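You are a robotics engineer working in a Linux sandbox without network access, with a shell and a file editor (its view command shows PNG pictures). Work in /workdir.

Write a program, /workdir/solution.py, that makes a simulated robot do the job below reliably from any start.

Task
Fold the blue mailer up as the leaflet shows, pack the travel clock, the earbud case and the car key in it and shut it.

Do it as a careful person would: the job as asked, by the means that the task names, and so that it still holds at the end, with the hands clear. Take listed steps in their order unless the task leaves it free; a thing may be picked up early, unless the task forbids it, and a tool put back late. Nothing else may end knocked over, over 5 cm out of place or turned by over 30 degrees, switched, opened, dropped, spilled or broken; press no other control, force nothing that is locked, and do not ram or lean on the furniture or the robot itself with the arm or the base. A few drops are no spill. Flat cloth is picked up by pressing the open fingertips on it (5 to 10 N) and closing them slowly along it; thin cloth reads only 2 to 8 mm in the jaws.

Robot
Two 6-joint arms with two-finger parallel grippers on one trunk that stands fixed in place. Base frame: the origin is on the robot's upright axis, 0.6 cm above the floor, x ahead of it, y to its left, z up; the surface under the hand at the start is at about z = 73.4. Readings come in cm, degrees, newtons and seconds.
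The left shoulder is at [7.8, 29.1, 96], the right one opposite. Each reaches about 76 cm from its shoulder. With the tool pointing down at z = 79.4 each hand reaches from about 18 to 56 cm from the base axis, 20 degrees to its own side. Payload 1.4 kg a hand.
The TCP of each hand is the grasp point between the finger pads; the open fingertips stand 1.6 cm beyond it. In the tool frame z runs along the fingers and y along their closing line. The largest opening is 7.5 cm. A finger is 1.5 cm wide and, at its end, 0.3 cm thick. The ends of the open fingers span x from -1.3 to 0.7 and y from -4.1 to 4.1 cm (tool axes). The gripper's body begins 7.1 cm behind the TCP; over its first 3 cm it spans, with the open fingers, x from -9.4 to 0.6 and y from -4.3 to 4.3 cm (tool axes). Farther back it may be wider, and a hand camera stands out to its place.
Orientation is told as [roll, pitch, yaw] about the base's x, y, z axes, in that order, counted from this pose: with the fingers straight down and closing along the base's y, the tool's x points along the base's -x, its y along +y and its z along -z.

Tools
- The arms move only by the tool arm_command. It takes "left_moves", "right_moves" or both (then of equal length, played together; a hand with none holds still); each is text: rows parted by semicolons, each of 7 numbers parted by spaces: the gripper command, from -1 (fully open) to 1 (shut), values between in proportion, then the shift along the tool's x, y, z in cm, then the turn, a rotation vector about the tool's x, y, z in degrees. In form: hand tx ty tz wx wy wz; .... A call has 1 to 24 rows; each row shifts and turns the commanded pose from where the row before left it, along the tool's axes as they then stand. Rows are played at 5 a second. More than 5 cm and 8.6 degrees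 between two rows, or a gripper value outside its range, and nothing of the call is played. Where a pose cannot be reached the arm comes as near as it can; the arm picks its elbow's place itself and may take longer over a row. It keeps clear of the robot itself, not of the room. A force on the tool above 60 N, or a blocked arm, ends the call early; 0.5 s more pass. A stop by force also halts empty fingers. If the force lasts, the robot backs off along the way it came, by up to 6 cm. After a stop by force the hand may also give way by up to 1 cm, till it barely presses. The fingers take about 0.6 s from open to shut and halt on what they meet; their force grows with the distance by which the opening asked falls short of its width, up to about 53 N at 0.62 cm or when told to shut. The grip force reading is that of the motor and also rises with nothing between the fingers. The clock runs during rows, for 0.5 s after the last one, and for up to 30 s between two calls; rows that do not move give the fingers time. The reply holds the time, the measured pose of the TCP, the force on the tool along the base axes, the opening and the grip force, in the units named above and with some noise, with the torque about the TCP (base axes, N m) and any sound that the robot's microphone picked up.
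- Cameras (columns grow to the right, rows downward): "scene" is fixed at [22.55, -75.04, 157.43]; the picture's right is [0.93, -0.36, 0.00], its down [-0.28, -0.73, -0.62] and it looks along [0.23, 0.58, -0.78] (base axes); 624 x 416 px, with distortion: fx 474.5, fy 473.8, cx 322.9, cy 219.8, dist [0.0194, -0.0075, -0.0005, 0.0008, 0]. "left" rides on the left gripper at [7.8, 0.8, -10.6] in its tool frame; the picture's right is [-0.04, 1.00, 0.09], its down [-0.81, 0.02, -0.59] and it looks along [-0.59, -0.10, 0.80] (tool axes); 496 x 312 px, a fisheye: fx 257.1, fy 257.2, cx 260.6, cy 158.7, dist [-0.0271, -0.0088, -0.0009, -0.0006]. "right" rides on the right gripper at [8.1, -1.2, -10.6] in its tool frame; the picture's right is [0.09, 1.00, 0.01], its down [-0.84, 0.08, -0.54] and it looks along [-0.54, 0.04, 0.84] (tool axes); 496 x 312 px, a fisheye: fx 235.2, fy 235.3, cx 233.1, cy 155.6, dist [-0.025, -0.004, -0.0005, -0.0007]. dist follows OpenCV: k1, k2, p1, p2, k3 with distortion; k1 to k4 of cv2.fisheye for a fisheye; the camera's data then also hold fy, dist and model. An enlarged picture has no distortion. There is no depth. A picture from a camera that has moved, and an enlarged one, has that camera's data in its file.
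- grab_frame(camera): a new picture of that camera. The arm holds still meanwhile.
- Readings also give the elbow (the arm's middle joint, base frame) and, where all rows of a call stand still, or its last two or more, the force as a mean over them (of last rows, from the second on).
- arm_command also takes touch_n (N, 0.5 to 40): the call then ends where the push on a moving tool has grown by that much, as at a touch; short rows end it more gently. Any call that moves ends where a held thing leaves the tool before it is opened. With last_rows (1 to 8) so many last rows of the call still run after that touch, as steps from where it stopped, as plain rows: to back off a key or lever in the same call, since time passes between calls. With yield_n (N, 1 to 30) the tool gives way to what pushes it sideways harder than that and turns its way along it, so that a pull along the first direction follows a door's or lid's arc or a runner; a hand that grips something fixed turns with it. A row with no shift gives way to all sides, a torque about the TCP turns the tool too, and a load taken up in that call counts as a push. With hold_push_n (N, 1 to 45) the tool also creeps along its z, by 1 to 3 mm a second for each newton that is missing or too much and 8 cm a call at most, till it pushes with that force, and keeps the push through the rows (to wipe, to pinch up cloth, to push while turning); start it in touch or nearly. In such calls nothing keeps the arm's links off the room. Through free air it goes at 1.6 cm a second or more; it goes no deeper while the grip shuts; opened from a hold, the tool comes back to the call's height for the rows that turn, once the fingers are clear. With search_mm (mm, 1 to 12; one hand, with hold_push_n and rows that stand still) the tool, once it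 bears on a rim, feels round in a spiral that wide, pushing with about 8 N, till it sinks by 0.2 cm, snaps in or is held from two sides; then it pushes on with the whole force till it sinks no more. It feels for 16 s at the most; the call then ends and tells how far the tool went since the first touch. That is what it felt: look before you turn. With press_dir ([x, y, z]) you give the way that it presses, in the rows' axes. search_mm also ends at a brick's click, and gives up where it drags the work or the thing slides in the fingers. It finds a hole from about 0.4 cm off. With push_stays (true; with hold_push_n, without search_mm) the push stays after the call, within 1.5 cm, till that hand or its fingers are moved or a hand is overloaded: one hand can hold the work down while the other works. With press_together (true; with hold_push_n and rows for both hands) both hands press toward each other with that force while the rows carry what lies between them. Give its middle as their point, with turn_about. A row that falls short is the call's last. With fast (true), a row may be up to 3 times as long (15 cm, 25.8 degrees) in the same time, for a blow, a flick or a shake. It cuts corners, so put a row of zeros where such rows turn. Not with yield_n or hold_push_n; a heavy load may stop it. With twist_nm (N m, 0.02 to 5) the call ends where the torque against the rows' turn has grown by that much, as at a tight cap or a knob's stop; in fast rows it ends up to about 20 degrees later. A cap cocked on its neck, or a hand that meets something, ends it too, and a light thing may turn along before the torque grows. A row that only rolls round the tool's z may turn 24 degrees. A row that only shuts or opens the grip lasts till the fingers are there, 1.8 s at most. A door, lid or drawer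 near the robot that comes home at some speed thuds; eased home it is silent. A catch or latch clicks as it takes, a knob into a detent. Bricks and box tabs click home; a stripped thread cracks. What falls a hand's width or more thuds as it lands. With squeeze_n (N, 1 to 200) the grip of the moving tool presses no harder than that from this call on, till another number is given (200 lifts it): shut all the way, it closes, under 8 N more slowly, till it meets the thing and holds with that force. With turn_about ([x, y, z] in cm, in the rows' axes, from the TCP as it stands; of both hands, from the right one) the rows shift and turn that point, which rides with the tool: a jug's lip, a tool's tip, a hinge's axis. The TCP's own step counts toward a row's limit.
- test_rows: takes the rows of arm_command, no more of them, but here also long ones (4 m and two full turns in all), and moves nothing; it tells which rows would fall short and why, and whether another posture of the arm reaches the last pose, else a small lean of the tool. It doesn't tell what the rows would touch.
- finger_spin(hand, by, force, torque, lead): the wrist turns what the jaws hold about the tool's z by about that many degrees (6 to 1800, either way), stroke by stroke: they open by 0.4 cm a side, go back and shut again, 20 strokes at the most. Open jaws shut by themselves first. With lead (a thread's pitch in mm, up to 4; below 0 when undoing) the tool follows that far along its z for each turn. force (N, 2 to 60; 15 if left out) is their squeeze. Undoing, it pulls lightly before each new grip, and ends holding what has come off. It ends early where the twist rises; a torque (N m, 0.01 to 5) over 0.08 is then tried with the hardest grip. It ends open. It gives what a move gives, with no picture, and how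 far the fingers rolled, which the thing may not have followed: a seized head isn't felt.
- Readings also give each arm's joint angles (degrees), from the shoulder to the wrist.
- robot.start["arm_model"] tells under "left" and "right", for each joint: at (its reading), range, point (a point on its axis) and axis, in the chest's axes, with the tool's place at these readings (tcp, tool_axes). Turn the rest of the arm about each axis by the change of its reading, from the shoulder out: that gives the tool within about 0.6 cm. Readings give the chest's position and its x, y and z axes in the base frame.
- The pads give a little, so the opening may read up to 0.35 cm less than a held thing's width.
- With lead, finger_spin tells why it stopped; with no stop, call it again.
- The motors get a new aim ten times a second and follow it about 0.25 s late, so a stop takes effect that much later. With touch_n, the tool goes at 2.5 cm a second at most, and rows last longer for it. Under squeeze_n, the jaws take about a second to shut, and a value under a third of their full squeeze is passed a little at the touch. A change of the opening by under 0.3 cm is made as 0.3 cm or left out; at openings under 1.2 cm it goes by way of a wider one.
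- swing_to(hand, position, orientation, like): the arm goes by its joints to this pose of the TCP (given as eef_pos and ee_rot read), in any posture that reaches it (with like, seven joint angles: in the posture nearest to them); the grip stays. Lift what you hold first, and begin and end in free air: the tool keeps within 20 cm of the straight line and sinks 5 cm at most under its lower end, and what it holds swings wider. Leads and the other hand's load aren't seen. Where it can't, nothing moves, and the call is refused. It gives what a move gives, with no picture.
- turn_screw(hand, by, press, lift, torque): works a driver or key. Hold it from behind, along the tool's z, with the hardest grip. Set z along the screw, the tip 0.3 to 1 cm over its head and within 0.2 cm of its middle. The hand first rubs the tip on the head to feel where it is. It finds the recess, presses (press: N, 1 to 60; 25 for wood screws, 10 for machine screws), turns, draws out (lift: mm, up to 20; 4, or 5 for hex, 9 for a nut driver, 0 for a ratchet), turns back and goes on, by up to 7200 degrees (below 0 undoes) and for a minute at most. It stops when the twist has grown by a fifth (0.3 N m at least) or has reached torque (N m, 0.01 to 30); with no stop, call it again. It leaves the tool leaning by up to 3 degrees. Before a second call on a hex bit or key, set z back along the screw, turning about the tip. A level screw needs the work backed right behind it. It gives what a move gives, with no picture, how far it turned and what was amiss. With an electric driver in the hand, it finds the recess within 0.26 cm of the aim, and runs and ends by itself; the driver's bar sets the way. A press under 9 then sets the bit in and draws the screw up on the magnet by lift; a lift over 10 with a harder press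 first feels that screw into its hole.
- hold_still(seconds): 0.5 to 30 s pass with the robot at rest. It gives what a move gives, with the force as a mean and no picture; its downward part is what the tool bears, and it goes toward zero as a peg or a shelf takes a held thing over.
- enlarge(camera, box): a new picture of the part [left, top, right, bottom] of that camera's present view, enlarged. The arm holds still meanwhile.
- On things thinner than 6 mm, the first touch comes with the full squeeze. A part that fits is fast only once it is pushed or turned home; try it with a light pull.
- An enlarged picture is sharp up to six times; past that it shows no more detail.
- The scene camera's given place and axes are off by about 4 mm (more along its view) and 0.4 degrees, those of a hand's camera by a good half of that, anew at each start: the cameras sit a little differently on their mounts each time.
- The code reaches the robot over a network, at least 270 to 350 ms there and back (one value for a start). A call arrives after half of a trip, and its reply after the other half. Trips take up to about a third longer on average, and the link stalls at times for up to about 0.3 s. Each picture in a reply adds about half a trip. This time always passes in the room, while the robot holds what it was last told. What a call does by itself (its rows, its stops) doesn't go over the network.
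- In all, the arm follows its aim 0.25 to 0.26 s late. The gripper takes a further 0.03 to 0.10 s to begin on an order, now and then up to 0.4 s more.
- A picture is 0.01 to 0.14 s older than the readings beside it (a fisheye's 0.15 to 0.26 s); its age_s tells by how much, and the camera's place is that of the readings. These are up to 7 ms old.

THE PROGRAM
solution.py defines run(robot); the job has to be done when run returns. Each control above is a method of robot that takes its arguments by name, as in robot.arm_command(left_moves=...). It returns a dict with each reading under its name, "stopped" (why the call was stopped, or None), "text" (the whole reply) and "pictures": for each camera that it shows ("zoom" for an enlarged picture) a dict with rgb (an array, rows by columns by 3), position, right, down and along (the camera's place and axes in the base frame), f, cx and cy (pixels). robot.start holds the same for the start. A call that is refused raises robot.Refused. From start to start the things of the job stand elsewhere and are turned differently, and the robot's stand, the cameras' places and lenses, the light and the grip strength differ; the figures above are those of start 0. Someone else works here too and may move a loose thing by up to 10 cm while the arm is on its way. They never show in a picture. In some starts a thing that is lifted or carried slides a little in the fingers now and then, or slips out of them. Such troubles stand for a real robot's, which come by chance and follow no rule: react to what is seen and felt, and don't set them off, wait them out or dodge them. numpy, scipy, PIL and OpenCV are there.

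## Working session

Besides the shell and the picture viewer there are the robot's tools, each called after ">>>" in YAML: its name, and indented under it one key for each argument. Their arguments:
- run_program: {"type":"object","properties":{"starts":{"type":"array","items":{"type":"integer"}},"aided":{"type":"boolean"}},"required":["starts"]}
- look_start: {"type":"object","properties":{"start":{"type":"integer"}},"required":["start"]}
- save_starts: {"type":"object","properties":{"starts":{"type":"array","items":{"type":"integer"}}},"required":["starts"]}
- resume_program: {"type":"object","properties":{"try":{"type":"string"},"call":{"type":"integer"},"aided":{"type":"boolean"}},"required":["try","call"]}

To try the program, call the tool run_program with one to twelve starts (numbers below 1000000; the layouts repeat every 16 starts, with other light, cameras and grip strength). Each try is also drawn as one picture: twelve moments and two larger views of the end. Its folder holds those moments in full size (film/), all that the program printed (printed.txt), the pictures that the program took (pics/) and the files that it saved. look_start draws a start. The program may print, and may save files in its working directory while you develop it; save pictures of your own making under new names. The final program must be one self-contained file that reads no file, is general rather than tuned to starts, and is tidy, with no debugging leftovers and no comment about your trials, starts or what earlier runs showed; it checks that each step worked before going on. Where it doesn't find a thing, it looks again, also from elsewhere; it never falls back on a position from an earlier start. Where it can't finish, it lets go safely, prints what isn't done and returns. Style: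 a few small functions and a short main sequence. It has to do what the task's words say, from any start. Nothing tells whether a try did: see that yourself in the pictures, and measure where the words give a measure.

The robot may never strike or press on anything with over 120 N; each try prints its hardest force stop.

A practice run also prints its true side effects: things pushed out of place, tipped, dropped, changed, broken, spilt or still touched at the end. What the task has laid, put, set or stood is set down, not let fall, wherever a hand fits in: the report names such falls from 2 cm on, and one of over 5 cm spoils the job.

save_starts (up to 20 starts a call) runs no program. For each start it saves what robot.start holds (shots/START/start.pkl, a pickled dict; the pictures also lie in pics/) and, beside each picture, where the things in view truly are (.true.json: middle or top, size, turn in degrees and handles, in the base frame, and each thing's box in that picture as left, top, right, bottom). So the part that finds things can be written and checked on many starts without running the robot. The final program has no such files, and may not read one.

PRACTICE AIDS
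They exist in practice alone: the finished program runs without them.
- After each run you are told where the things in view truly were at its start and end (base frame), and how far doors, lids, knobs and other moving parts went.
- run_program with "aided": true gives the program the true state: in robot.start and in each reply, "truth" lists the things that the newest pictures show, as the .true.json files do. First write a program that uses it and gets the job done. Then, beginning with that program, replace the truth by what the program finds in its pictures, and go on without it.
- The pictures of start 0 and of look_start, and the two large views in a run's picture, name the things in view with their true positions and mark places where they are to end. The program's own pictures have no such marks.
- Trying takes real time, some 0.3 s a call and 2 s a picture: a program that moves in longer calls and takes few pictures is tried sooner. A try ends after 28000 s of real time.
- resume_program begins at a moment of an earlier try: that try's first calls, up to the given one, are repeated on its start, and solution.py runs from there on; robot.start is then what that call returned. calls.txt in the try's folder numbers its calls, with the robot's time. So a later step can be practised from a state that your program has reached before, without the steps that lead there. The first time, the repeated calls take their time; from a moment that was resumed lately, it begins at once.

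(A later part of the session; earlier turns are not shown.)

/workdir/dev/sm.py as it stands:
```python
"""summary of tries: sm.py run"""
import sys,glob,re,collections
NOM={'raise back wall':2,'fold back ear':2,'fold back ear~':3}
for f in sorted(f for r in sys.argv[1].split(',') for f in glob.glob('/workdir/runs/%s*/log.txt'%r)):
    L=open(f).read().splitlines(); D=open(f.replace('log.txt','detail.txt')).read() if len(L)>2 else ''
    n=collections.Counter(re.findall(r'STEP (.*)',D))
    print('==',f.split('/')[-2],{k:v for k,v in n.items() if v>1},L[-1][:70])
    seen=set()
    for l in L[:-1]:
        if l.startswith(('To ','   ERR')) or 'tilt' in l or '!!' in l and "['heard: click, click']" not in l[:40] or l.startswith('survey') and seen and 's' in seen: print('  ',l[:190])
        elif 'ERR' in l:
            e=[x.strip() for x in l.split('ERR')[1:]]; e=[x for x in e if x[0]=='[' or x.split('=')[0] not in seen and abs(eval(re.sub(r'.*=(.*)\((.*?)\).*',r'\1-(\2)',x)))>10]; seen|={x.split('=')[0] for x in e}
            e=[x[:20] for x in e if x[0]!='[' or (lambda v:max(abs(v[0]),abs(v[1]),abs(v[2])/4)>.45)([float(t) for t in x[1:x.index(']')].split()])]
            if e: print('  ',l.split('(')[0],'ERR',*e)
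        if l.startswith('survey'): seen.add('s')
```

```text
truly, at the start (base frame, cm): blue mailer middle [27.8, -13.5, 74.3], turned -83.0 degrees; travel clock middle [50.8, -32.3, 75.2], turned 165.0 degrees; blue mailer inside top [28.2, -13.4, 74.5], turned -83.0 degrees; earbud case middle [56.5, 26.9, 75.3], turned -12.0 degrees; car key middle [28.6, 15.7, 75.0], turned 151.0 degrees; blue mailer right back ear middle [38.2, -24.4, 74.3], turned to 0.0 degrees (shut 90.0, open 0.0); blue mailer left inner wall middle [25.3, 6.3, 74.3], turned to 0.0 degrees (shut 90.0, open 0.0); blue mailer back wall middle [36.8, -12.3, 74.3], turned to -0.0 degrees (shut 90.0, open 0.0); blue mailer left wall top middle [25.7, 2.9, 74.3], turned to 0.0 degrees (shut 90.0, open 0.0); blue mailer right outer wall middle [29.4, -26.4, 74.3], turned to -0.0 degrees (shut 90.0, open 0.0); blue mailer left back ear middle [35.1, -0.3, 74.3], turned to 0.0 degrees (shut 90.0, open 0.0); blue mailer left outer wall middle [26.2, -0.6, 74.3], turned to -0.0 degrees (shut 90.0, open 0.0); blue mailer right wall top middle [29.9, -29.8, 74.3], turned to 0.0 degrees (shut 90.0, open 0.0); blue mailer right lid wing middle [47.0, -22.2, 74.3], turned to 0.0 degrees (shut 90.0, open 0.0); blue mailer lid middle [45.6, -11.2, 74.3], turned to -0.0 degrees (shut 90.0, open 0.0); blue mailer right inner wall middle [30.3, -33.2, 74.3], turned to 0.0 degrees (shut 90.0, open 0.0)
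truly, at the end (base frame, cm): blue mailer middle [40.9, 0.5, 74.3], turned -88.0 degrees; travel clock middle [41.1, 0.1, 75.5], turned 3.0 degrees; blue mailer inside top [41.3, 0.5, 74.5], turned -88.0 degrees; earbud case middle [41.1, 4.7, 75.6], turned -87.0 degrees; car key middle [41.4, -4.2, 75.3], turned 93.0 degrees; blue mailer left wall top middle [40.6, 10.0, 80.7], turned to 81.8 degrees (shut 90.0, open 0.0); blue mailer left inner wall middle [40.6, 9.6, 77.6], turned to 97.4 degrees (shut 90.0, open 0.0); blue mailer left outer wall middle [40.6, 10.3, 77.5], turned to 89.6 degrees (shut 90.0, open 0.0); blue mailer left lid wing middle [44.6, 9.2, 86.6], turned to 92.5 degrees (shut 90.0, open 0.0); blue mailer front wall middle [35.0, 0.2, 77.5], turned to 90.0 degrees (shut 90.0, open 0.0); blue mailer lid middle [47.2, 0.7, 86.4], turned to -2.6 degrees (shut 90.0, open 0.0); blue mailer back wall middle [46.8, 0.7, 77.5], turned to 89.3 degrees (shut 90.0, open 0.0); blue mailer tuck flap middle [45.5, 0.6, 94.0], turned to 49.9 degrees (shut 90.0, open 0.0); blue mailer right wall top middle [41.3, -9.1, 80.7], turned to 81.9 degrees (shut 90.0, open 0.0); blue mailer right inner wall middle [41.2, -8.7, 77.6], turned to 97.4 degrees (shut 90.0, open 0.0); blue mailer right lid wing middle [45.2, -8.0, 86.6], turned to 91.6 degrees (shut 90.0, open 0.0)
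truly, parts that move: blue mailer right back ear turns from 90 (shut) to 0 (open) degrees: 0 at the start, -78.9 to 170.5 on the way, 89.5 at the end; blue mailer left inner wall turns from 90 (shut) to 0 (open) degrees: 0 at the start, 0 to 111.2 on the way, 97.4 at the end; blue mailer back wall turns from 90 (shut) to 0 (open) degrees: -0 at the start, -0.1 to 161.9 on the way, 89.3 at the end; blue mailer left wall top turns from 90 (shut) to 0 (open) degrees: 0 at the start, -1.7 to 93.3 on the way, 81.8 at the end; blue mailer right outer wall turns from 90 (shut) to 0 (open) degrees: -0 at the start, -0 to 90.4 on the way, 89.6 at the end; blue mailer left back ear turns from 90 (shut) to 0 (open) degrees: 0 at the start, -78.9 to 163.7 on the way, 89.5 at the end; blue mailer left outer wall turns from 90 (shut) to 0 (open) degrees: -0 at the start, -0.3 to 90.4 on the way, 89.6 at the end; blue mailer right wall top turns from 90 (shut) to 0 (open) degrees: 0 at the start, -0.8 to 97.6 on the way, 81.9 at the end
Stopped: the mailer cannot be made out. Not done: shut the lid.

start 39: the program ran to its end; ended at 1625 s after 885 calls; force stops 0; side effects: none; picture: runs/096_start39/film.png
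truly, at the start (base frame, cm): blue mailer middle [46.9, -29.9, 74.8], turned -45.0 degrees; travel clock middle [53.5, -2.4, 75.6], turned 61.0 degrees; blue mailer inside top [47.2, -29.6, 75.0], turned -45.0 degrees; earbud case middle [51.2, 7.0, 75.8], turned 103.0 degrees; car key middle [37.8, -56.0, 75.5], turned -100.0 degrees; blue mailer front wall middle [40.6, -36.3, 74.8], turned to 0.0 degrees (shut 90.0, open 0.0); blue mailer left front ear middle [32.1, -27.6, 74.8], turned to -0.0 degrees (shut 90.0, open 0.0); blue mailer right front ear middle [49.2, -44.7, 74.8], turned to -0.0 degrees (shut 90.0, open 0.0); blue mailer left outer wall middle [37.7, -20.7, 74.8], turned to -0.0 degrees (shut 90.0, open 0.0); blue mailer right outer wall middle [56.2, -39.0, 74.8], turned to -0.0 degrees (shut 90.0, open 0.0); blue mailer left wall top middle [35.2, -18.2, 74.8], turned to -0.0 degrees (shut 90.0, open 0.0); blue mailer right wall top middle [58.6, -41.5, 74.8], turned to 0.0 degrees (shut 90.0, open 0.0); blue mailer left inner wall middle [32.8, -15.8, 74.8], turned to 0.0 degrees (shut 90.0, open 0.0); blue mailer back wall middle [53.3, -23.4, 74.8], turned to -0.0 degrees (shut 90.0, open 0.0); blue mailer right inner wall middle [61.1, -43.9, 74.8], turned to 0.0 degrees (shut 90.0, open 0.0); blue mailer left back ear middle [44.6, -15.0, 74.8], turned to 0.0 degrees (shut 90.0, open 0.0)
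truly, at the end (base frame, cm): blue mailer left wall top middle [40.2, 9.8, 81.2], turned to 83.2 degrees (shut 90.0, open 0.0); blue mailer left front ear middle [36.9, 9.5, 77.9], turned to 89.5 degrees (shut 90.0, open 0.0); blue mailer right wall top middle [41.7, -9.2, 81.2], turned to 83.2 degrees (shut 90.0, open 0.0); blue mailer left outer wall middle [40.2, 10.1, 78.0], turned to 89.6 degrees (shut 90.0, open 0.0); blue mailer left lid wing middle [40.4, 8.9, 78.6], turned to 92.9 degrees (shut 90.0, open 0.0); blue mailer left inner wall middle [40.3, 9.4, 78.1], turned to 96.1 degrees (shut 90.0, open 0.0); blue mailer right front ear middle [38.4, -9.4, 77.9], turned to 89.5 degrees (shut 90.0, open 0.0); blue mailer right outer wall middle [41.8, -9.5, 78.0], turned to 89.6 degrees (shut 90.0, open 0.0); blue mailer right lid wing middle [41.7, -8.3, 78.6], turned to 92.8 degrees (shut 90.0, open 0.0); blue mailer right inner wall middle [41.7, -8.8, 78.1], turned to 96.1 degrees (shut 90.0, open 0.0); blue mailer lid middle [41.0, 0.3, 80.9], turned to 91.1 degrees (shut 90.0, open 0.0); blue mailer front wall middle [35.1, -0.2, 78.0], turned to 89.2 degrees (shut 90.0, open 0.0); blue mailer tuck flap middle [35.4, -0.2, 77.9], turned to 88.5 degrees (shut 90.0, open 0.0); blue mailer back wall middle [46.8, 0.8, 78.0], turned to 91.2 degrees (shut 90.0, open 0.0)
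truly, parts that move: blue mailer front wall turns from 90 (shut) to 0 (open) degrees: 0 at the start, 0 to 91.2 on the way, 89.2 at the end; blue mailer left front ear turns from 90 (shut) to 0 (open) degrees: -0 at the start, -0 to 164.4 on the way, 89.5 at the end; blue mailer right front ear turns from 90 (shut) to 0 (open) degrees: -0 at the start, -0 to 163.7 on the way, 89.5 at the end; blue mailer left outer wall turns from 90 (shut) to 0 (open) degrees: -0 at the start, -0.3 to 89.9 on the way, 89.6 at the end; blue mailer right outer wall turns from 90 (shut) to 0 (open) degrees: -0 at the start, -0 to 90.4 on the way, 89.6 at the end; blue mailer left wall top turns from 90 (shut) to 0 (open) degrees: -0 at the start, -1.8 to 98.5 on the way, 83.2 at the end; blue mailer right wall top turns from 90 (shut) to 0 (open) degrees: 0 at the start, -1.5 to 94.6 on the way, 83.2 at the end; blue mailer left inner wall turns from 90 (shut) to 0 (open) degrees: 0 at the start, 0 to 98.9 on the way, 96.1 at the end
The mailer is folded, packed and shut.

start 41: the program ran to its end; ended at 1409 s after 781 calls; force stops 0; side effects: none; picture: runs/096_start41/film.png
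truly, at the start (base frame, cm): blue mailer middle [45.7, -8.9, 74.5], turned -32.0 degrees; travel clock middle [33.7, 18.9, 75.3], turned 125.0 degrees; blue mailer inside top [45.9, -8.6, 74.7], turned -32.0 degrees; earbud case middle [45.5, 25.3, 75.5], turned 83.0 degrees; car key middle [28.8, -40.8, 75.2], turned -50.0 degrees; blue mailer left inner wall middle [28.9, 1.7, 74.5], turned to 0.0 degrees (shut 90.0, open 0.0); blue mailer left back ear middle [40.2, 5.1, 74.5], turned to 0.0 degrees (shut 90.0, open 0.0); blue mailer front wall middle [40.9, -16.5, 74.5], turned to 0.0 degrees (shut 90.0, open 0.0); blue mailer left wall top middle [31.8, -0.1, 74.5], turned to 0.0 degrees (shut 90.0, open 0.0); blue mailer left outer wall middle [34.7, -2.0, 74.5], turned to -0.0 degrees (shut 90.0, open 0.0); blue mailer left front ear middle [30.7, -10.0, 74.5], turned to -0.0 degrees (shut 90.0, open 0.0); blue mailer left lid wing middle [46.0, 12.2, 74.5], turned to 0.0 degrees (shut 90.0, open 0.0); blue mailer right front ear middle [51.2, -22.9, 74.5], turned to -0.0 degrees (shut 90.0, open 0.0); blue mailer back wall middle [50.6, -1.2, 74.5], turned to -0.0 degrees (shut 90.0, open 0.0); blue mailer lid middle [55.3, 6.3, 74.5], turned to -0.0 degrees (shut 90.0, open 0.0); blue mailer right outer wall middle [56.7, -15.8, 74.5], turned to -0.0 degrees (shut 90.0, open 0.0)
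truly, at the end (base frame, cm): blue mailer middle [40.9, 1.0, 74.5], turned -87.0 degrees; blue mailer left wall top middle [40.3, 10.5, 80.8], turned to 87.3 degrees (shut 90.0, open 0.0); blue mailer right wall top middle [41.5, -8.5, 80.9], turned to 81.9 degrees (shut 90.0, open 0.0); blue mailer left outer wall middle [40.3, 10.8, 77.7], turned to 89.6 degrees (shut 90.0, open 0.0); blue mailer left lid wing middle [40.4, 9.5, 78.3], turned to 92.8 degrees (shut 90.0, open 0.0); blue mailer left inner wall middle [40.3, 10.1, 77.8], turned to 92.0 degrees (shut 90.0, open 0.0); blue mailer right outer wall middle [41.5, -8.9, 77.7], turned to 89.6 degrees (shut 90.0, open 0.0); blue mailer right inner wall middle [41.4, -8.2, 77.8], turned to 97.4 degrees (shut 90.0, open 0.0); blue mailer lid middle [40.9, 1.0, 80.6], turned to 91.2 degrees (shut 90.0, open 0.0); blue mailer front wall middle [35.0, 0.6, 77.7], turned to 89.3 degrees (shut 90.0, open 0.0); blue mailer tuck flap middle [35.3, 0.6, 77.6], turned to 88.4 degrees (shut 90.0, open 0.0); blue mailer back wall middle [46.7, 1.3, 77.7], turned to 91.1 degrees (shut 90.0, open 0.0)
truly, parts that move: blue mailer left inner wall turns from 90 (shut) to 0 (open) degrees: 0 at the start, 0 to 110.1 on the way, 92 at the end; blue mailer left back ear turns from 90 (shut) to 0 (open) degrees: 0 at the start, -78.9 to 163.1 on the way, 89.5 at the end; blue mailer front wall turns from 90 (shut) to 0 (open) degrees: 0 at the start, 0 to 91.2 on the way, 89.3 at the end; blue mailer left wall top turns from 90 (shut) to 0 (open) degrees: 0 at the start, -1.6 to 99.1 on the way, 87.3 at the end; blue mailer left outer wall turns from 90 (shut) to 0 (open) degrees: -0 at the start, -0 to 90.4 on the way,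 89.6 at the end; blue mailer left front ear turns from 90 (shut) to 0 (open) degrees: -0 at the start, -0 to 166.6 on the way, 89.5 at the end; blue mailer left lid wing turns from 90 (shut) to 0 (open) degrees: 0 at the start, 0 to 172 on the way, 92.8 at the end; blue mailer right front ear turns from 90 (shut) to 0 (open) degrees: -0 at the start, -0 to 165.3 on the way, 89.5 at the end
The mailer is folded, packed and shut.

start 43: the program ran to its end; ended at 1508 s after 795 calls; force stops 0; side effects: none; picture: runs/096_start43/film.png
truly, at the start (base frame, cm): blue mailer middle [45.9, -11.2, 73.2], turned 137.0 degrees; travel clock middle [58.8, 10.3, 73.9], turned -103.0 degrees; blue mailer inside top [45.7, -11.5, 73.3], turned 137.0 degrees; earbud case middle [44.0, -40.5, 74.1], turned 80.0 degrees; car key middle [39.7, 19.7, 73.9], turned -140.0 degrees; blue mailer right inner wall middle [31.3, 2.3, 73.2], turned to -0.0 degrees (shut 90.0, open 0.0); blue mailer right wall top middle [33.9, 0.0, 73.2], turned to -0.0 degrees (shut 90.0, open 0.0); blue mailer right outer wall middle [36.4, -2.4, 73.2], turned to -0.0 degrees (shut 90.0, open 0.0); blue mailer right lid wing middle [25.6, -16.9, 73.2], turned to -0.0 degrees (shut 90.0, open 0.0); blue mailer right back ear middle [31.0, -9.5, 73.2], turned to -0.0 degrees (shut 90.0, open 0.0); blue mailer right front ear middle [43.1, 3.5, 73.2], turned to -0.0 degrees (shut 90.0, open 0.0); blue mailer lid middle [33.7, -24.4, 73.2], turned to -0.0 degrees (shut 90.0, open 0.0); blue mailer back wall middle [39.8, -17.9, 73.2], turned to -0.0 degrees (shut 90.0, open 0.0); blue mailer tuck flap middle [27.9, -30.6, 73.2], turned to -0.0 degrees (shut 90.0, open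 0.0); blue mailer left lid wing middle [41.8, -31.9, 73.2], turned to 0.0 degrees (shut 90.0, open 0.0); blue mailer left back ear middle [48.8, -26.0, 73.2], turned to 0.0 degrees (shut 90.0, open 0.0)
truly, at the end (base frame, cm): blue mailer middle [42.2, -0.8, 73.2], turned -96.0 degrees; blue mailer right wall top middle [41.2, -10.3, 79.6], turned to 81.3 degrees (shut 90.0, open 0.0); blue mailer left wall top middle [43.1, 8.6, 79.6], turned to 80.9 degrees (shut 90.0, open 0.0); blue mailer left front ear middle [39.8, 9.0, 76.3], turned to 89.5 degrees (shut 90.0, open 0.0); blue mailer right outer wall middle [41.2, -10.6, 76.4], turned to 89.6 degrees (shut 90.0, open 0.0); blue mailer right lid wing middle [41.4, -9.4, 76.9], turned to 92.2 degrees (shut 90.0, open 0.0); blue mailer right inner wall middle [41.3, -9.9, 76.5], turned to 97.9 degrees (shut 90.0, open 0.0); blue mailer left outer wall middle [43.1, 9.0, 76.4], turned to 89.6 degrees (shut 90.0, open 0.0); blue mailer left lid wing middle [43.1, 7.7, 76.9], turned to 93.0 degrees (shut 90.0, open 0.0); blue mailer left inner wall middle [43.1, 8.3, 76.5], turned to 98.3 degrees (shut 90.0, open 0.0); blue mailer lid middle [42.2, -0.8, 79.3], turned to 91.1 degrees (shut 90.0, open 0.0); blue mailer front wall middle [36.2, -0.2, 76.3], turned to 89.2 degrees (shut 90.0, open 0.0); blue mailer tuck flap middle [36.5, -0.3, 76.2], turned to 88.5 degrees (shut 90.0, open 0.0); blue mailer back wall middle [48.0, -1.4, 76.4], turned to 91.2 degrees (shut 90.0, open 0.0)
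truly, parts that move: blue mailer right inner wall turns from 90 (shut) to 0 (open) degrees: -0 at the start, -0 to 109.1 on the way, 97.9 at the end; blue mailer right wall top turns from 90 (shut) to 0 (open) degrees: -0 at the start, -2 to 88.4 on the way, 81.3 at the end; blue mailer right outer wall turns from 90 (shut) to 0 (open) degrees: -0 at the start, -0.9 to 90.3 on the way, 89.6 at the end; blue mailer right lid wing turns from 90 (shut) to 0 (open) degrees: -0 at the start, -0 to 172 on the way, 92.2 at the end; blue mailer right back ear turns from 90 (shut) to 0 (open) degrees: -0 at the start, -78.9 to 161.1 on the way, 89.5 at the end; blue mailer right front ear turns from 90 (shut) to 0 (open) degrees: -0 at the start, -0 to 163.3 on the way, 89.5 at the end; blue mailer lid turns from 90 (shut) to 0 (open) degrees: -0 at the start, -34.1 to 91.1 on the way, 91.1 at the end; blue mailer back wall turns from 90 (shut) to 0 (open) degrees: -0 at the start, -0 to 161.8 on the way, 91.2 at the end
The mailer is folded, packed and shut.

start 45: the program ran to its end; ended at 1469 s after 791 calls; force stops 0; side effects: none; picture: runs/096_start45/film.png
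truly, at the start (base frame, cm): blue mailer middle [40.8, 1.5, 75.0], turned -86.0 degrees; travel clock middle [44.5, -29.0, 75.7], turned -151.0 degrees; blue mailer inside top [41.2, 1.6, 75.1], turned -86.0 degrees; earbud case middle [36.4, 42.0, 75.8], turned 107.0 degrees; car key middle [43.4, 33.3, 75.7], turned -76.0 degrees; blue mailer right front ear middle [32.6, -11.1, 75.0], turned to -0.0 degrees (shut 90.0, open 0.0); blue mailer left inner wall middle [39.5, 21.4, 75.0], turned to 0.0 degrees (shut 90.0, open 0.0); blue mailer right outer wall middle [41.6, -11.4, 75.0], turned to -0.0 degrees (shut 90.0, open 0.0); blue mailer left wall top middle [39.8, 18.0, 75.0], turned to 0.0 degrees (shut 90.0, open 0.0); blue mailer right wall top middle [41.8, -14.9, 75.0], turned to 0.0 degrees (shut 90.0, open 0.0); blue mailer front wall middle [31.8, 1.0, 75.0], turned to 0.0 degrees (shut 90.0, open 0.0); blue mailer right inner wall middle [42.0, -18.3, 75.0], turned to 0.0 degrees (shut 90.0, open 0.0); blue mailer left outer wall middle [40.0, 14.5, 75.0], turned to -0.0 degrees (shut 90.0, open 0.0); blue mailer left front ear middle [31.1, 13.1, 75.0], turned to -0.0 degrees (shut 90.0, open 0.0); blue mailer right back ear middle [50.5, -10.0, 75.0], turned to 0.0 degrees (shut 90.0, open 0.0); blue mailer left back ear middle [48.9, 14.2, 75.0], turned to 0.0 degrees (shut 90.0, open 0.0)
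truly, at the end (base frame, cm): blue mailer middle [41.4, 0.4, 75.0], turned -89.0 degrees; blue mailer right wall top middle [41.6, -9.1, 81.3], turned to 78.9 degrees (shut 90.0, open 0.0); blue mailer left wall top middle [41.2, 9.9, 81.3], turned to 78.8 degrees (shut 90.0, open 0.0); blue mailer right outer wall middle [41.6, -9.5, 78.1], turned to 89.7 degrees (shut 90.0, open 0.0); blue mailer right inner wall middle [41.6, -8.7, 78.3], turned to 100.3 degrees (shut 90.0, open 0.0); blue mailer left outer wall middle [41.2, 10.2, 78.1], turned to 89.7 degrees (shut 90.0, open 0.0); blue mailer left lid wing middle [41.3, 9.0, 78.7], turned to 92.5 degrees (shut 90.0, open 0.0); blue mailer left inner wall middle [41.2, 9.5, 78.3], turned to 100.5 degrees (shut 90.0, open 0.0); blue mailer lid middle [41.4, 0.4, 81.0], turned to 91.1 degrees (shut 90.0, open 0.0); blue mailer front wall middle [35.4, 0.3, 78.1], turned to 89.2 degrees (shut 90.0, open 0.0); blue mailer tuck flap middle [35.8, 0.3, 78.0], turned to 88.4 degrees (shut 90.0, open 0.0); blue mailer back wall middle [47.2, 0.5, 78.1], turned to 91.2 degrees (shut 90.0, open 0.0)
truly, parts that move: blue mailer right front ear turns from 90 (shut) to 0 (open) degrees: -0 at the start, -0 to 164.2 on the way, 89.5 at the end; blue mailer left inner wall turns from 90 (shut) to 0 (open) degrees: 0 at the start, 0 to 108.2 on the way, 100.5 at the end; blue mailer right outer wall turns from 90 (shut) to 0 (open) degrees: -0 at the start, -0 to 90.4 on the way, 89.7 at the end; blue mailer left wall top turns from 90 (shut) to 0 (open) degrees: 0 at the start, -2.8 to 80.1 on the way, 78.8 at the end; blue mailer right wall top turns from 90 (shut) to 0 (open) degrees: 0 at the start, -2.4 to 80.2 on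 the way, 78.9 at the end; blue mailer front wall turns from 90 (shut) to 0 (open) degrees: 0 at the start, 0 to 91.2 on the way, 89.2 at the end; blue mailer right inner wall turns from 90 (shut) to 0 (open) degrees: 0 at the start, 0 to 109.5 on the way, 100.3 at the end; blue mailer left outer wall turns from 90 (shut) to 0 (open) degrees: -0 at the start, -0 to 90.4 on the way, 89.7 at the end
The mailer is folded, packed and shut.

start 47: the program ran to its end; ended at 1608 s after 897 calls; force stops 0; side effects: none; picture: runs/096_start47/film.png
truly, at the start (base frame, cm): blue mailer middle [30.6, 3.0, 73.8], turned -88.0 degrees; travel clock middle [55.2, -21.8, 74.6], turned -13.0 degrees; blue mailer inside top [31.0, 3.0, 74.0], turned -88.0 degrees; earbud case middle [46.9, 23.8, 74.7], turned -118.0 degrees; car key middle [37.6, 34.8, 74.5], turned 159.0 degrees; blue mailer right front ear middle [22.0, -9.4, 73.8], turned to -0.0 degrees (shut 90.0, open 0.0); blue mailer right outer wall middle [31.0, -10.0, 73.8], turned to -0.0 degrees (shut 90.0, open 0.0); blue mailer front wall middle [21.6, 2.7, 73.8], turned to 0.0 degrees (shut 90.0, open 0.0); blue mailer left inner wall middle [30.0, 22.9, 73.8], turned to 0.0 degrees (shut 90.0, open 0.0); blue mailer right wall top middle [31.1, -13.5, 73.8], turned to 0.0 degrees (shut 90.0, open 0.0); blue mailer left wall top middle [30.1, 19.4, 73.8], turned to 0.0 degrees (shut 90.0, open 0.0); blue mailer left back ear middle [39.1, 15.4, 73.8], turned to 0.0 degrees (shut 90.0, open 0.0); blue mailer right inner wall middle [31.2, -16.9, 73.8], turned to 0.0 degrees (shut 90.0, open 0.0); blue mailer right back ear middle [39.9, -8.9, 73.8], turned to 0.0 degrees (shut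 90.0, open 0.0); blue mailer left outer wall middle [30.2, 16.0, 73.8], turned to -0.0 degrees (shut 90.0, open 0.0); blue mailer back wall middle [39.6, 3.2, 73.8], turned to -0.0 degrees (shut 90.0, open 0.0)
truly, at the end (base frame, cm): blue mailer middle [40.5, -1.0, 73.8], turned -89.0 degrees; blue mailer right wall top middle [40.7, -10.5, 80.2], turned to 79.1 degrees (shut 90.0, open 0.0); blue mailer left wall top middle [40.2, 8.5, 80.2], turned to 81.3 degrees (shut 90.0, open 0.0); blue mailer right outer wall middle [40.7, -10.8, 77.0], turned to 89.7 degrees (shut 90.0, open 0.0); blue mailer right inner wall middle [40.7, -10.1, 77.1], turned to 100.2 degrees (shut 90.0, open 0.0); blue mailer left outer wall middle [40.2, 8.9, 77.0], turned to 89.6 degrees (shut 90.0, open 0.0); blue mailer left lid wing middle [40.3, 7.7, 77.6], turned to 91.8 degrees (shut 90.0, open 0.0); blue mailer left inner wall middle [40.2, 8.2, 77.1], turned to 98.0 degrees (shut 90.0, open 0.0); blue mailer lid middle [40.5, -1.0, 79.9], turned to 91.3 degrees (shut 90.0, open 0.0); blue mailer front wall middle [34.5, -1.1, 76.9], turned to 89.3 degrees (shut 90.0, open 0.0); blue mailer tuck flap middle [34.8, -1.1, 76.8], turned to 88.3 degrees (shut 90.0, open 0.0); blue mailer back wall middle [46.3, -0.8, 77.0], turned to 91.0 degrees (shut 90.0, open 0.0)
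truly, parts that move: blue mailer right front ear turns from 90 (shut) to 0 (open) degrees: -0 at the start, -0 to 164.9 on the way, 89.5 at the end; blue mailer right outer wall turns from 90 (shut) to 0 (open) degrees: -0 at the start, -0 to 90.4 on the way, 89.7 at the end; blue mailer front wall turns from 90 (shut) to 0 (open) degrees: 0 at the start, 0 to 91.2 on the way, 89.3 at the end; blue mailer left inner wall turns from 90 (shut) to 0 (open) degrees: 0 at the start, 0 to 100.8 on the way, 98 at the end; blue mailer right wall top turns from 90 (shut) to 0 (open) degrees: 0 at the start, -2.8 to 81.8 on the way, 79.1 at the end; blue mailer left wall top turns from 90 (shut) to 0 (open) degrees: 0 at the start, -2.1 to 98.9 on the way, 81.3 at the end; blue mailer left back ear turns from 90 (shut) to 0 (open) degrees: 0 at the start, -78.9 to 165.3 on the way, 89.5 at the end; blue mailer right inner wall turns from 90 (shut) to 0 (open) degrees: 0 at the start, 0 to 113.4 on the way, 100.2 at the end
The mailer is folded, packed and shut.
```

```bash
cd /workdir; ls runs | tail -3; wc -l src/*; cd dev; python3 sm.py 096 | head -150
```

```text
096_start43
096_start45
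096_start47
   88 src/0_head.py
  249 src/1_arm.py
   87 src/2_mailer.py
  145 src/3_camera.py
  118 src/4_fit.py
  189 src/5_cell.py
  102 src/6_survey.py
  354 src/7_fold.py
  221 src/8_pack.py
   94 src/9_main.py
 1647 total
== 096_start32 {'slide blank into reach': 5, 'pack earbud case': 2} The mailer is folded, packed and shut.
   raise back wall   #266  ERR w-=17(0) B=48(59) flap=29(-2) w+=17(0)
      !! #440 stopped in row 16 (left hand): the held thing left the tool; the commanded pose is now the measured  []
      !! #506 stopped in row 16 (right hand): the held thing left the tool; the commanded pose is now the measured []
   To pack the earbud case: the earbud case lay too far out to take
      ERR earbud case [-0.2  0.6] -2
      ERR earbud case [-0.2  0.6] -2
== 096_start33 {'slide blank into reach~': 3} The mailer is folded, packed and shut.
      !! #433 stopped in row 17 (right hand): the held thing left the tool; the commanded pose is now the measured []
      !! #500 stopped in row 17 (left hand): the held thing left the tool; the commanded pose is now the measured  []
      ERR earbud case [0.5 0.5] 1
      ERR earbud case [0.5 0.5] 1
      !! #734 stopped in row 1 (left hand): the held thing left the tool; the commanded pose is now the measured o []
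== 096_start34 {'move travel clock out ~': 3, 'slide blank into reach~': 2} The mailer is folded, packed and shut.
      ERR car key [-0.4  0.6] -1
      ERR car key [-0.3  0.5] 0
      ERR travel clock [-5.8  7.5] 3
   To move the travel clock out of the way: the travel clock is not in the jaws
   To move the travel clock out of the way: the travel clock has moved
      !! #533 stopped in row 17 (left hand): the held thing left the tool; the commanded pose is now the measured  ['heard: click, click']
      ERR car key [-0.7  0.4] -1
      ERR car key [-0.7  0.4] -1
== 096_start35 {'slide blank into reach': 2, 'crease lids flap': 2} The mailer is folded, packed and shut.
      !! #526 stopped in row 16 (right hand): the held thing left the tool; the commanded pose is now the measured []
   To crease the lid's flap: the flap is not in the jaws
      !! #772 stopped in row 1 (right hand): the held thing left the tool; the commanded pose is now the measured  []
== 096_start36 {'slide blank into reach~': 7, 'pack earbud case~': 2, 'pack car key~': 3} Stopped: the mailer cannot be made out. Not done: shut the lid.
      !! #239  ['right hand out of reach, approached as far as the arm can: row 3 (row 3: the arm would meet the other arm; short by 2.4 cm and 3.0 degrees)']
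      !! #240  ['right hand out of reach, approached as far as the arm can: row 1 (row 1: the arm would meet the other arm; short by 3.0 cm and 7.0 degrees)']
      !! #508 stopped in row 17 (right hand): the held thing left the tool; the commanded pose is now the measured []
      ERR earbud case [0.1 0.5] 0
      ERR earbud case [0.1 0.5] 0
      !! #606 stopped in row 5 (left hand): the held thing left the tool; the commanded pose is now the measured o []
   To pack the earbud case: the earbud case is not in the jaws
      ERR earbud case [0.1 0.5] -1
      ERR earbud case [0.1 0.5] -1
   To pack the car key: the car key has moved
   To fold the lid's wing: the mailer cannot be made out
== 096_start37 {'slide blank into reach': 8} The mailer is folded, packed and shut.
      !! #502 stopped in row 16 (left hand): the held thing left the tool; the commanded pose is now the measured  []
   lock side wall~   #515  ERR fe+=98(86)
== 096_start38 {'slide blank into reach': 4} Stopped: the mailer cannot be made out. Not done: shut the lid.
   raise back wall   #291  ERR lid=12(1)
      !! #466 stopped in row 17 (left hand): the held thing left the tool; the commanded pose is now the measured  []
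      !! #474 stopped in row 2 (left hand): the held thing left the tool; the commanded pose is now the measured o []
      ERR earbud case [0.1 0.5] -1
      ERR earbud case [0.1 0.5] -1
== 096_start39 {'slide blank into reach': 3, 'pack car key': 3} The mailer is folded, packed and shut.
   survey #199 0.0 case(50 39)  key(38 -56) lock(54 -2)
      !! #495 stopped in row 17 (left hand): the held thing left the tool; the commanded pose is now the measured  ['heard: click, click']
      !! #559 stopped in row 17 (right hand): the held thing left the tool; the commanded pose is now the measured []
      ERR earbud case [0.3 0.5] 1
      ERR earbud case [0.3 0.5] 1
      ERR car key [-7.8  3. ] 1
   To pack the car key: the car key is not in the jaws
      ERR car key [-7.8  3. ] 1
   survey #662 0.0 case(40 4)  key(46 -59) lock(41 42)
   To pack the car key: the car key has moved
   shut lid   #885  ERR w+=104(93)
== 096_start41 {'slide blank into reach': 3} The mailer is folded, packed and shut.
      !! #455 stopped in row 16 (left hand): the held thing left the tool; the commanded pose is now the measured  []
      !! #525 stopped in row 16 (right hand): the held thing left the tool; the commanded pose is now the measured []
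   fold lids wing   #698  ERR w-=104(93)
== 096_start43 {'slide blank into reach~': 3} The mailer is folded, packed and shut.
      ERR travel clock [-0.5  0.2] 2
      ERR travel clock [-0.5  0.2] 2
   raise back wall~   #297  ERR w+=16(-0) flap=22(-4) w-=16(0)
      !! #472 stopped in row 17 (right hand): the held thing left the tool; the commanded pose is now the measured []
      !! #539 stopped in row 17 (left hand): the held thing left the tool; the commanded pose is now the measured  []
      !! #572 stopped in row 11 (right hand): the force on the tool changed by as much as was asked; the commanded []
== 096_start45 {'slide blank into reach': 4} The mailer is folded, packed and shut.
      ERR car key [0.2 0.5] 0
      !! #467 stopped in row 17 (left hand): the held thing left the tool; the commanded pose is now the measured  []
      !! #534 stopped in row 16 (right hand): the held thing left the tool; the commanded pose is now the measured []
      !! #539 stopped in row 6 (right hand): the held thing left the tool; the commanded pose is now the measured  []
      ERR car key [0.5 0.4] 1
      ERR car key [0.5 0.4] 1
== 096_start47 {'move travel clock out ': 3, 'slide blank into reach': 5} The mailer is folded, packed and shut.
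      ERR travel clock [ 2.5 -6.9] -1
   To move the travel clock out of the way: the travel clock is not in the jaws
      ERR travel clock [ 2.5 -6.9] -1
   survey #241 0.0 case(50 42)  key(35 48) lock(54 -15)
   To move the travel clock out of the way: the travel clock has moved
   raise back wall   #401  ERR [ 0.3 -0.5  0.5]
   raise side wall~   #559  ERR fe+=98(87)
      !! #575 stopped in row 17 (left hand): the held thing left the tool; the commanded pose is now the measured  []
   lock side wall~   #585  ERR [ 0.5 -0.2 -0. ]
      !! #646 stopped in row 2 (right hand): the held thing left the tool; the commanded pose is now the measured  []
   lock side wall   #655 (40.5 0.1 -90) tilt2 fe+=90 i+=99 t+=81 ERR [ 0.2  0.3 -0.3]
   crease lids flap   #828  ERR w-=105(92)
```

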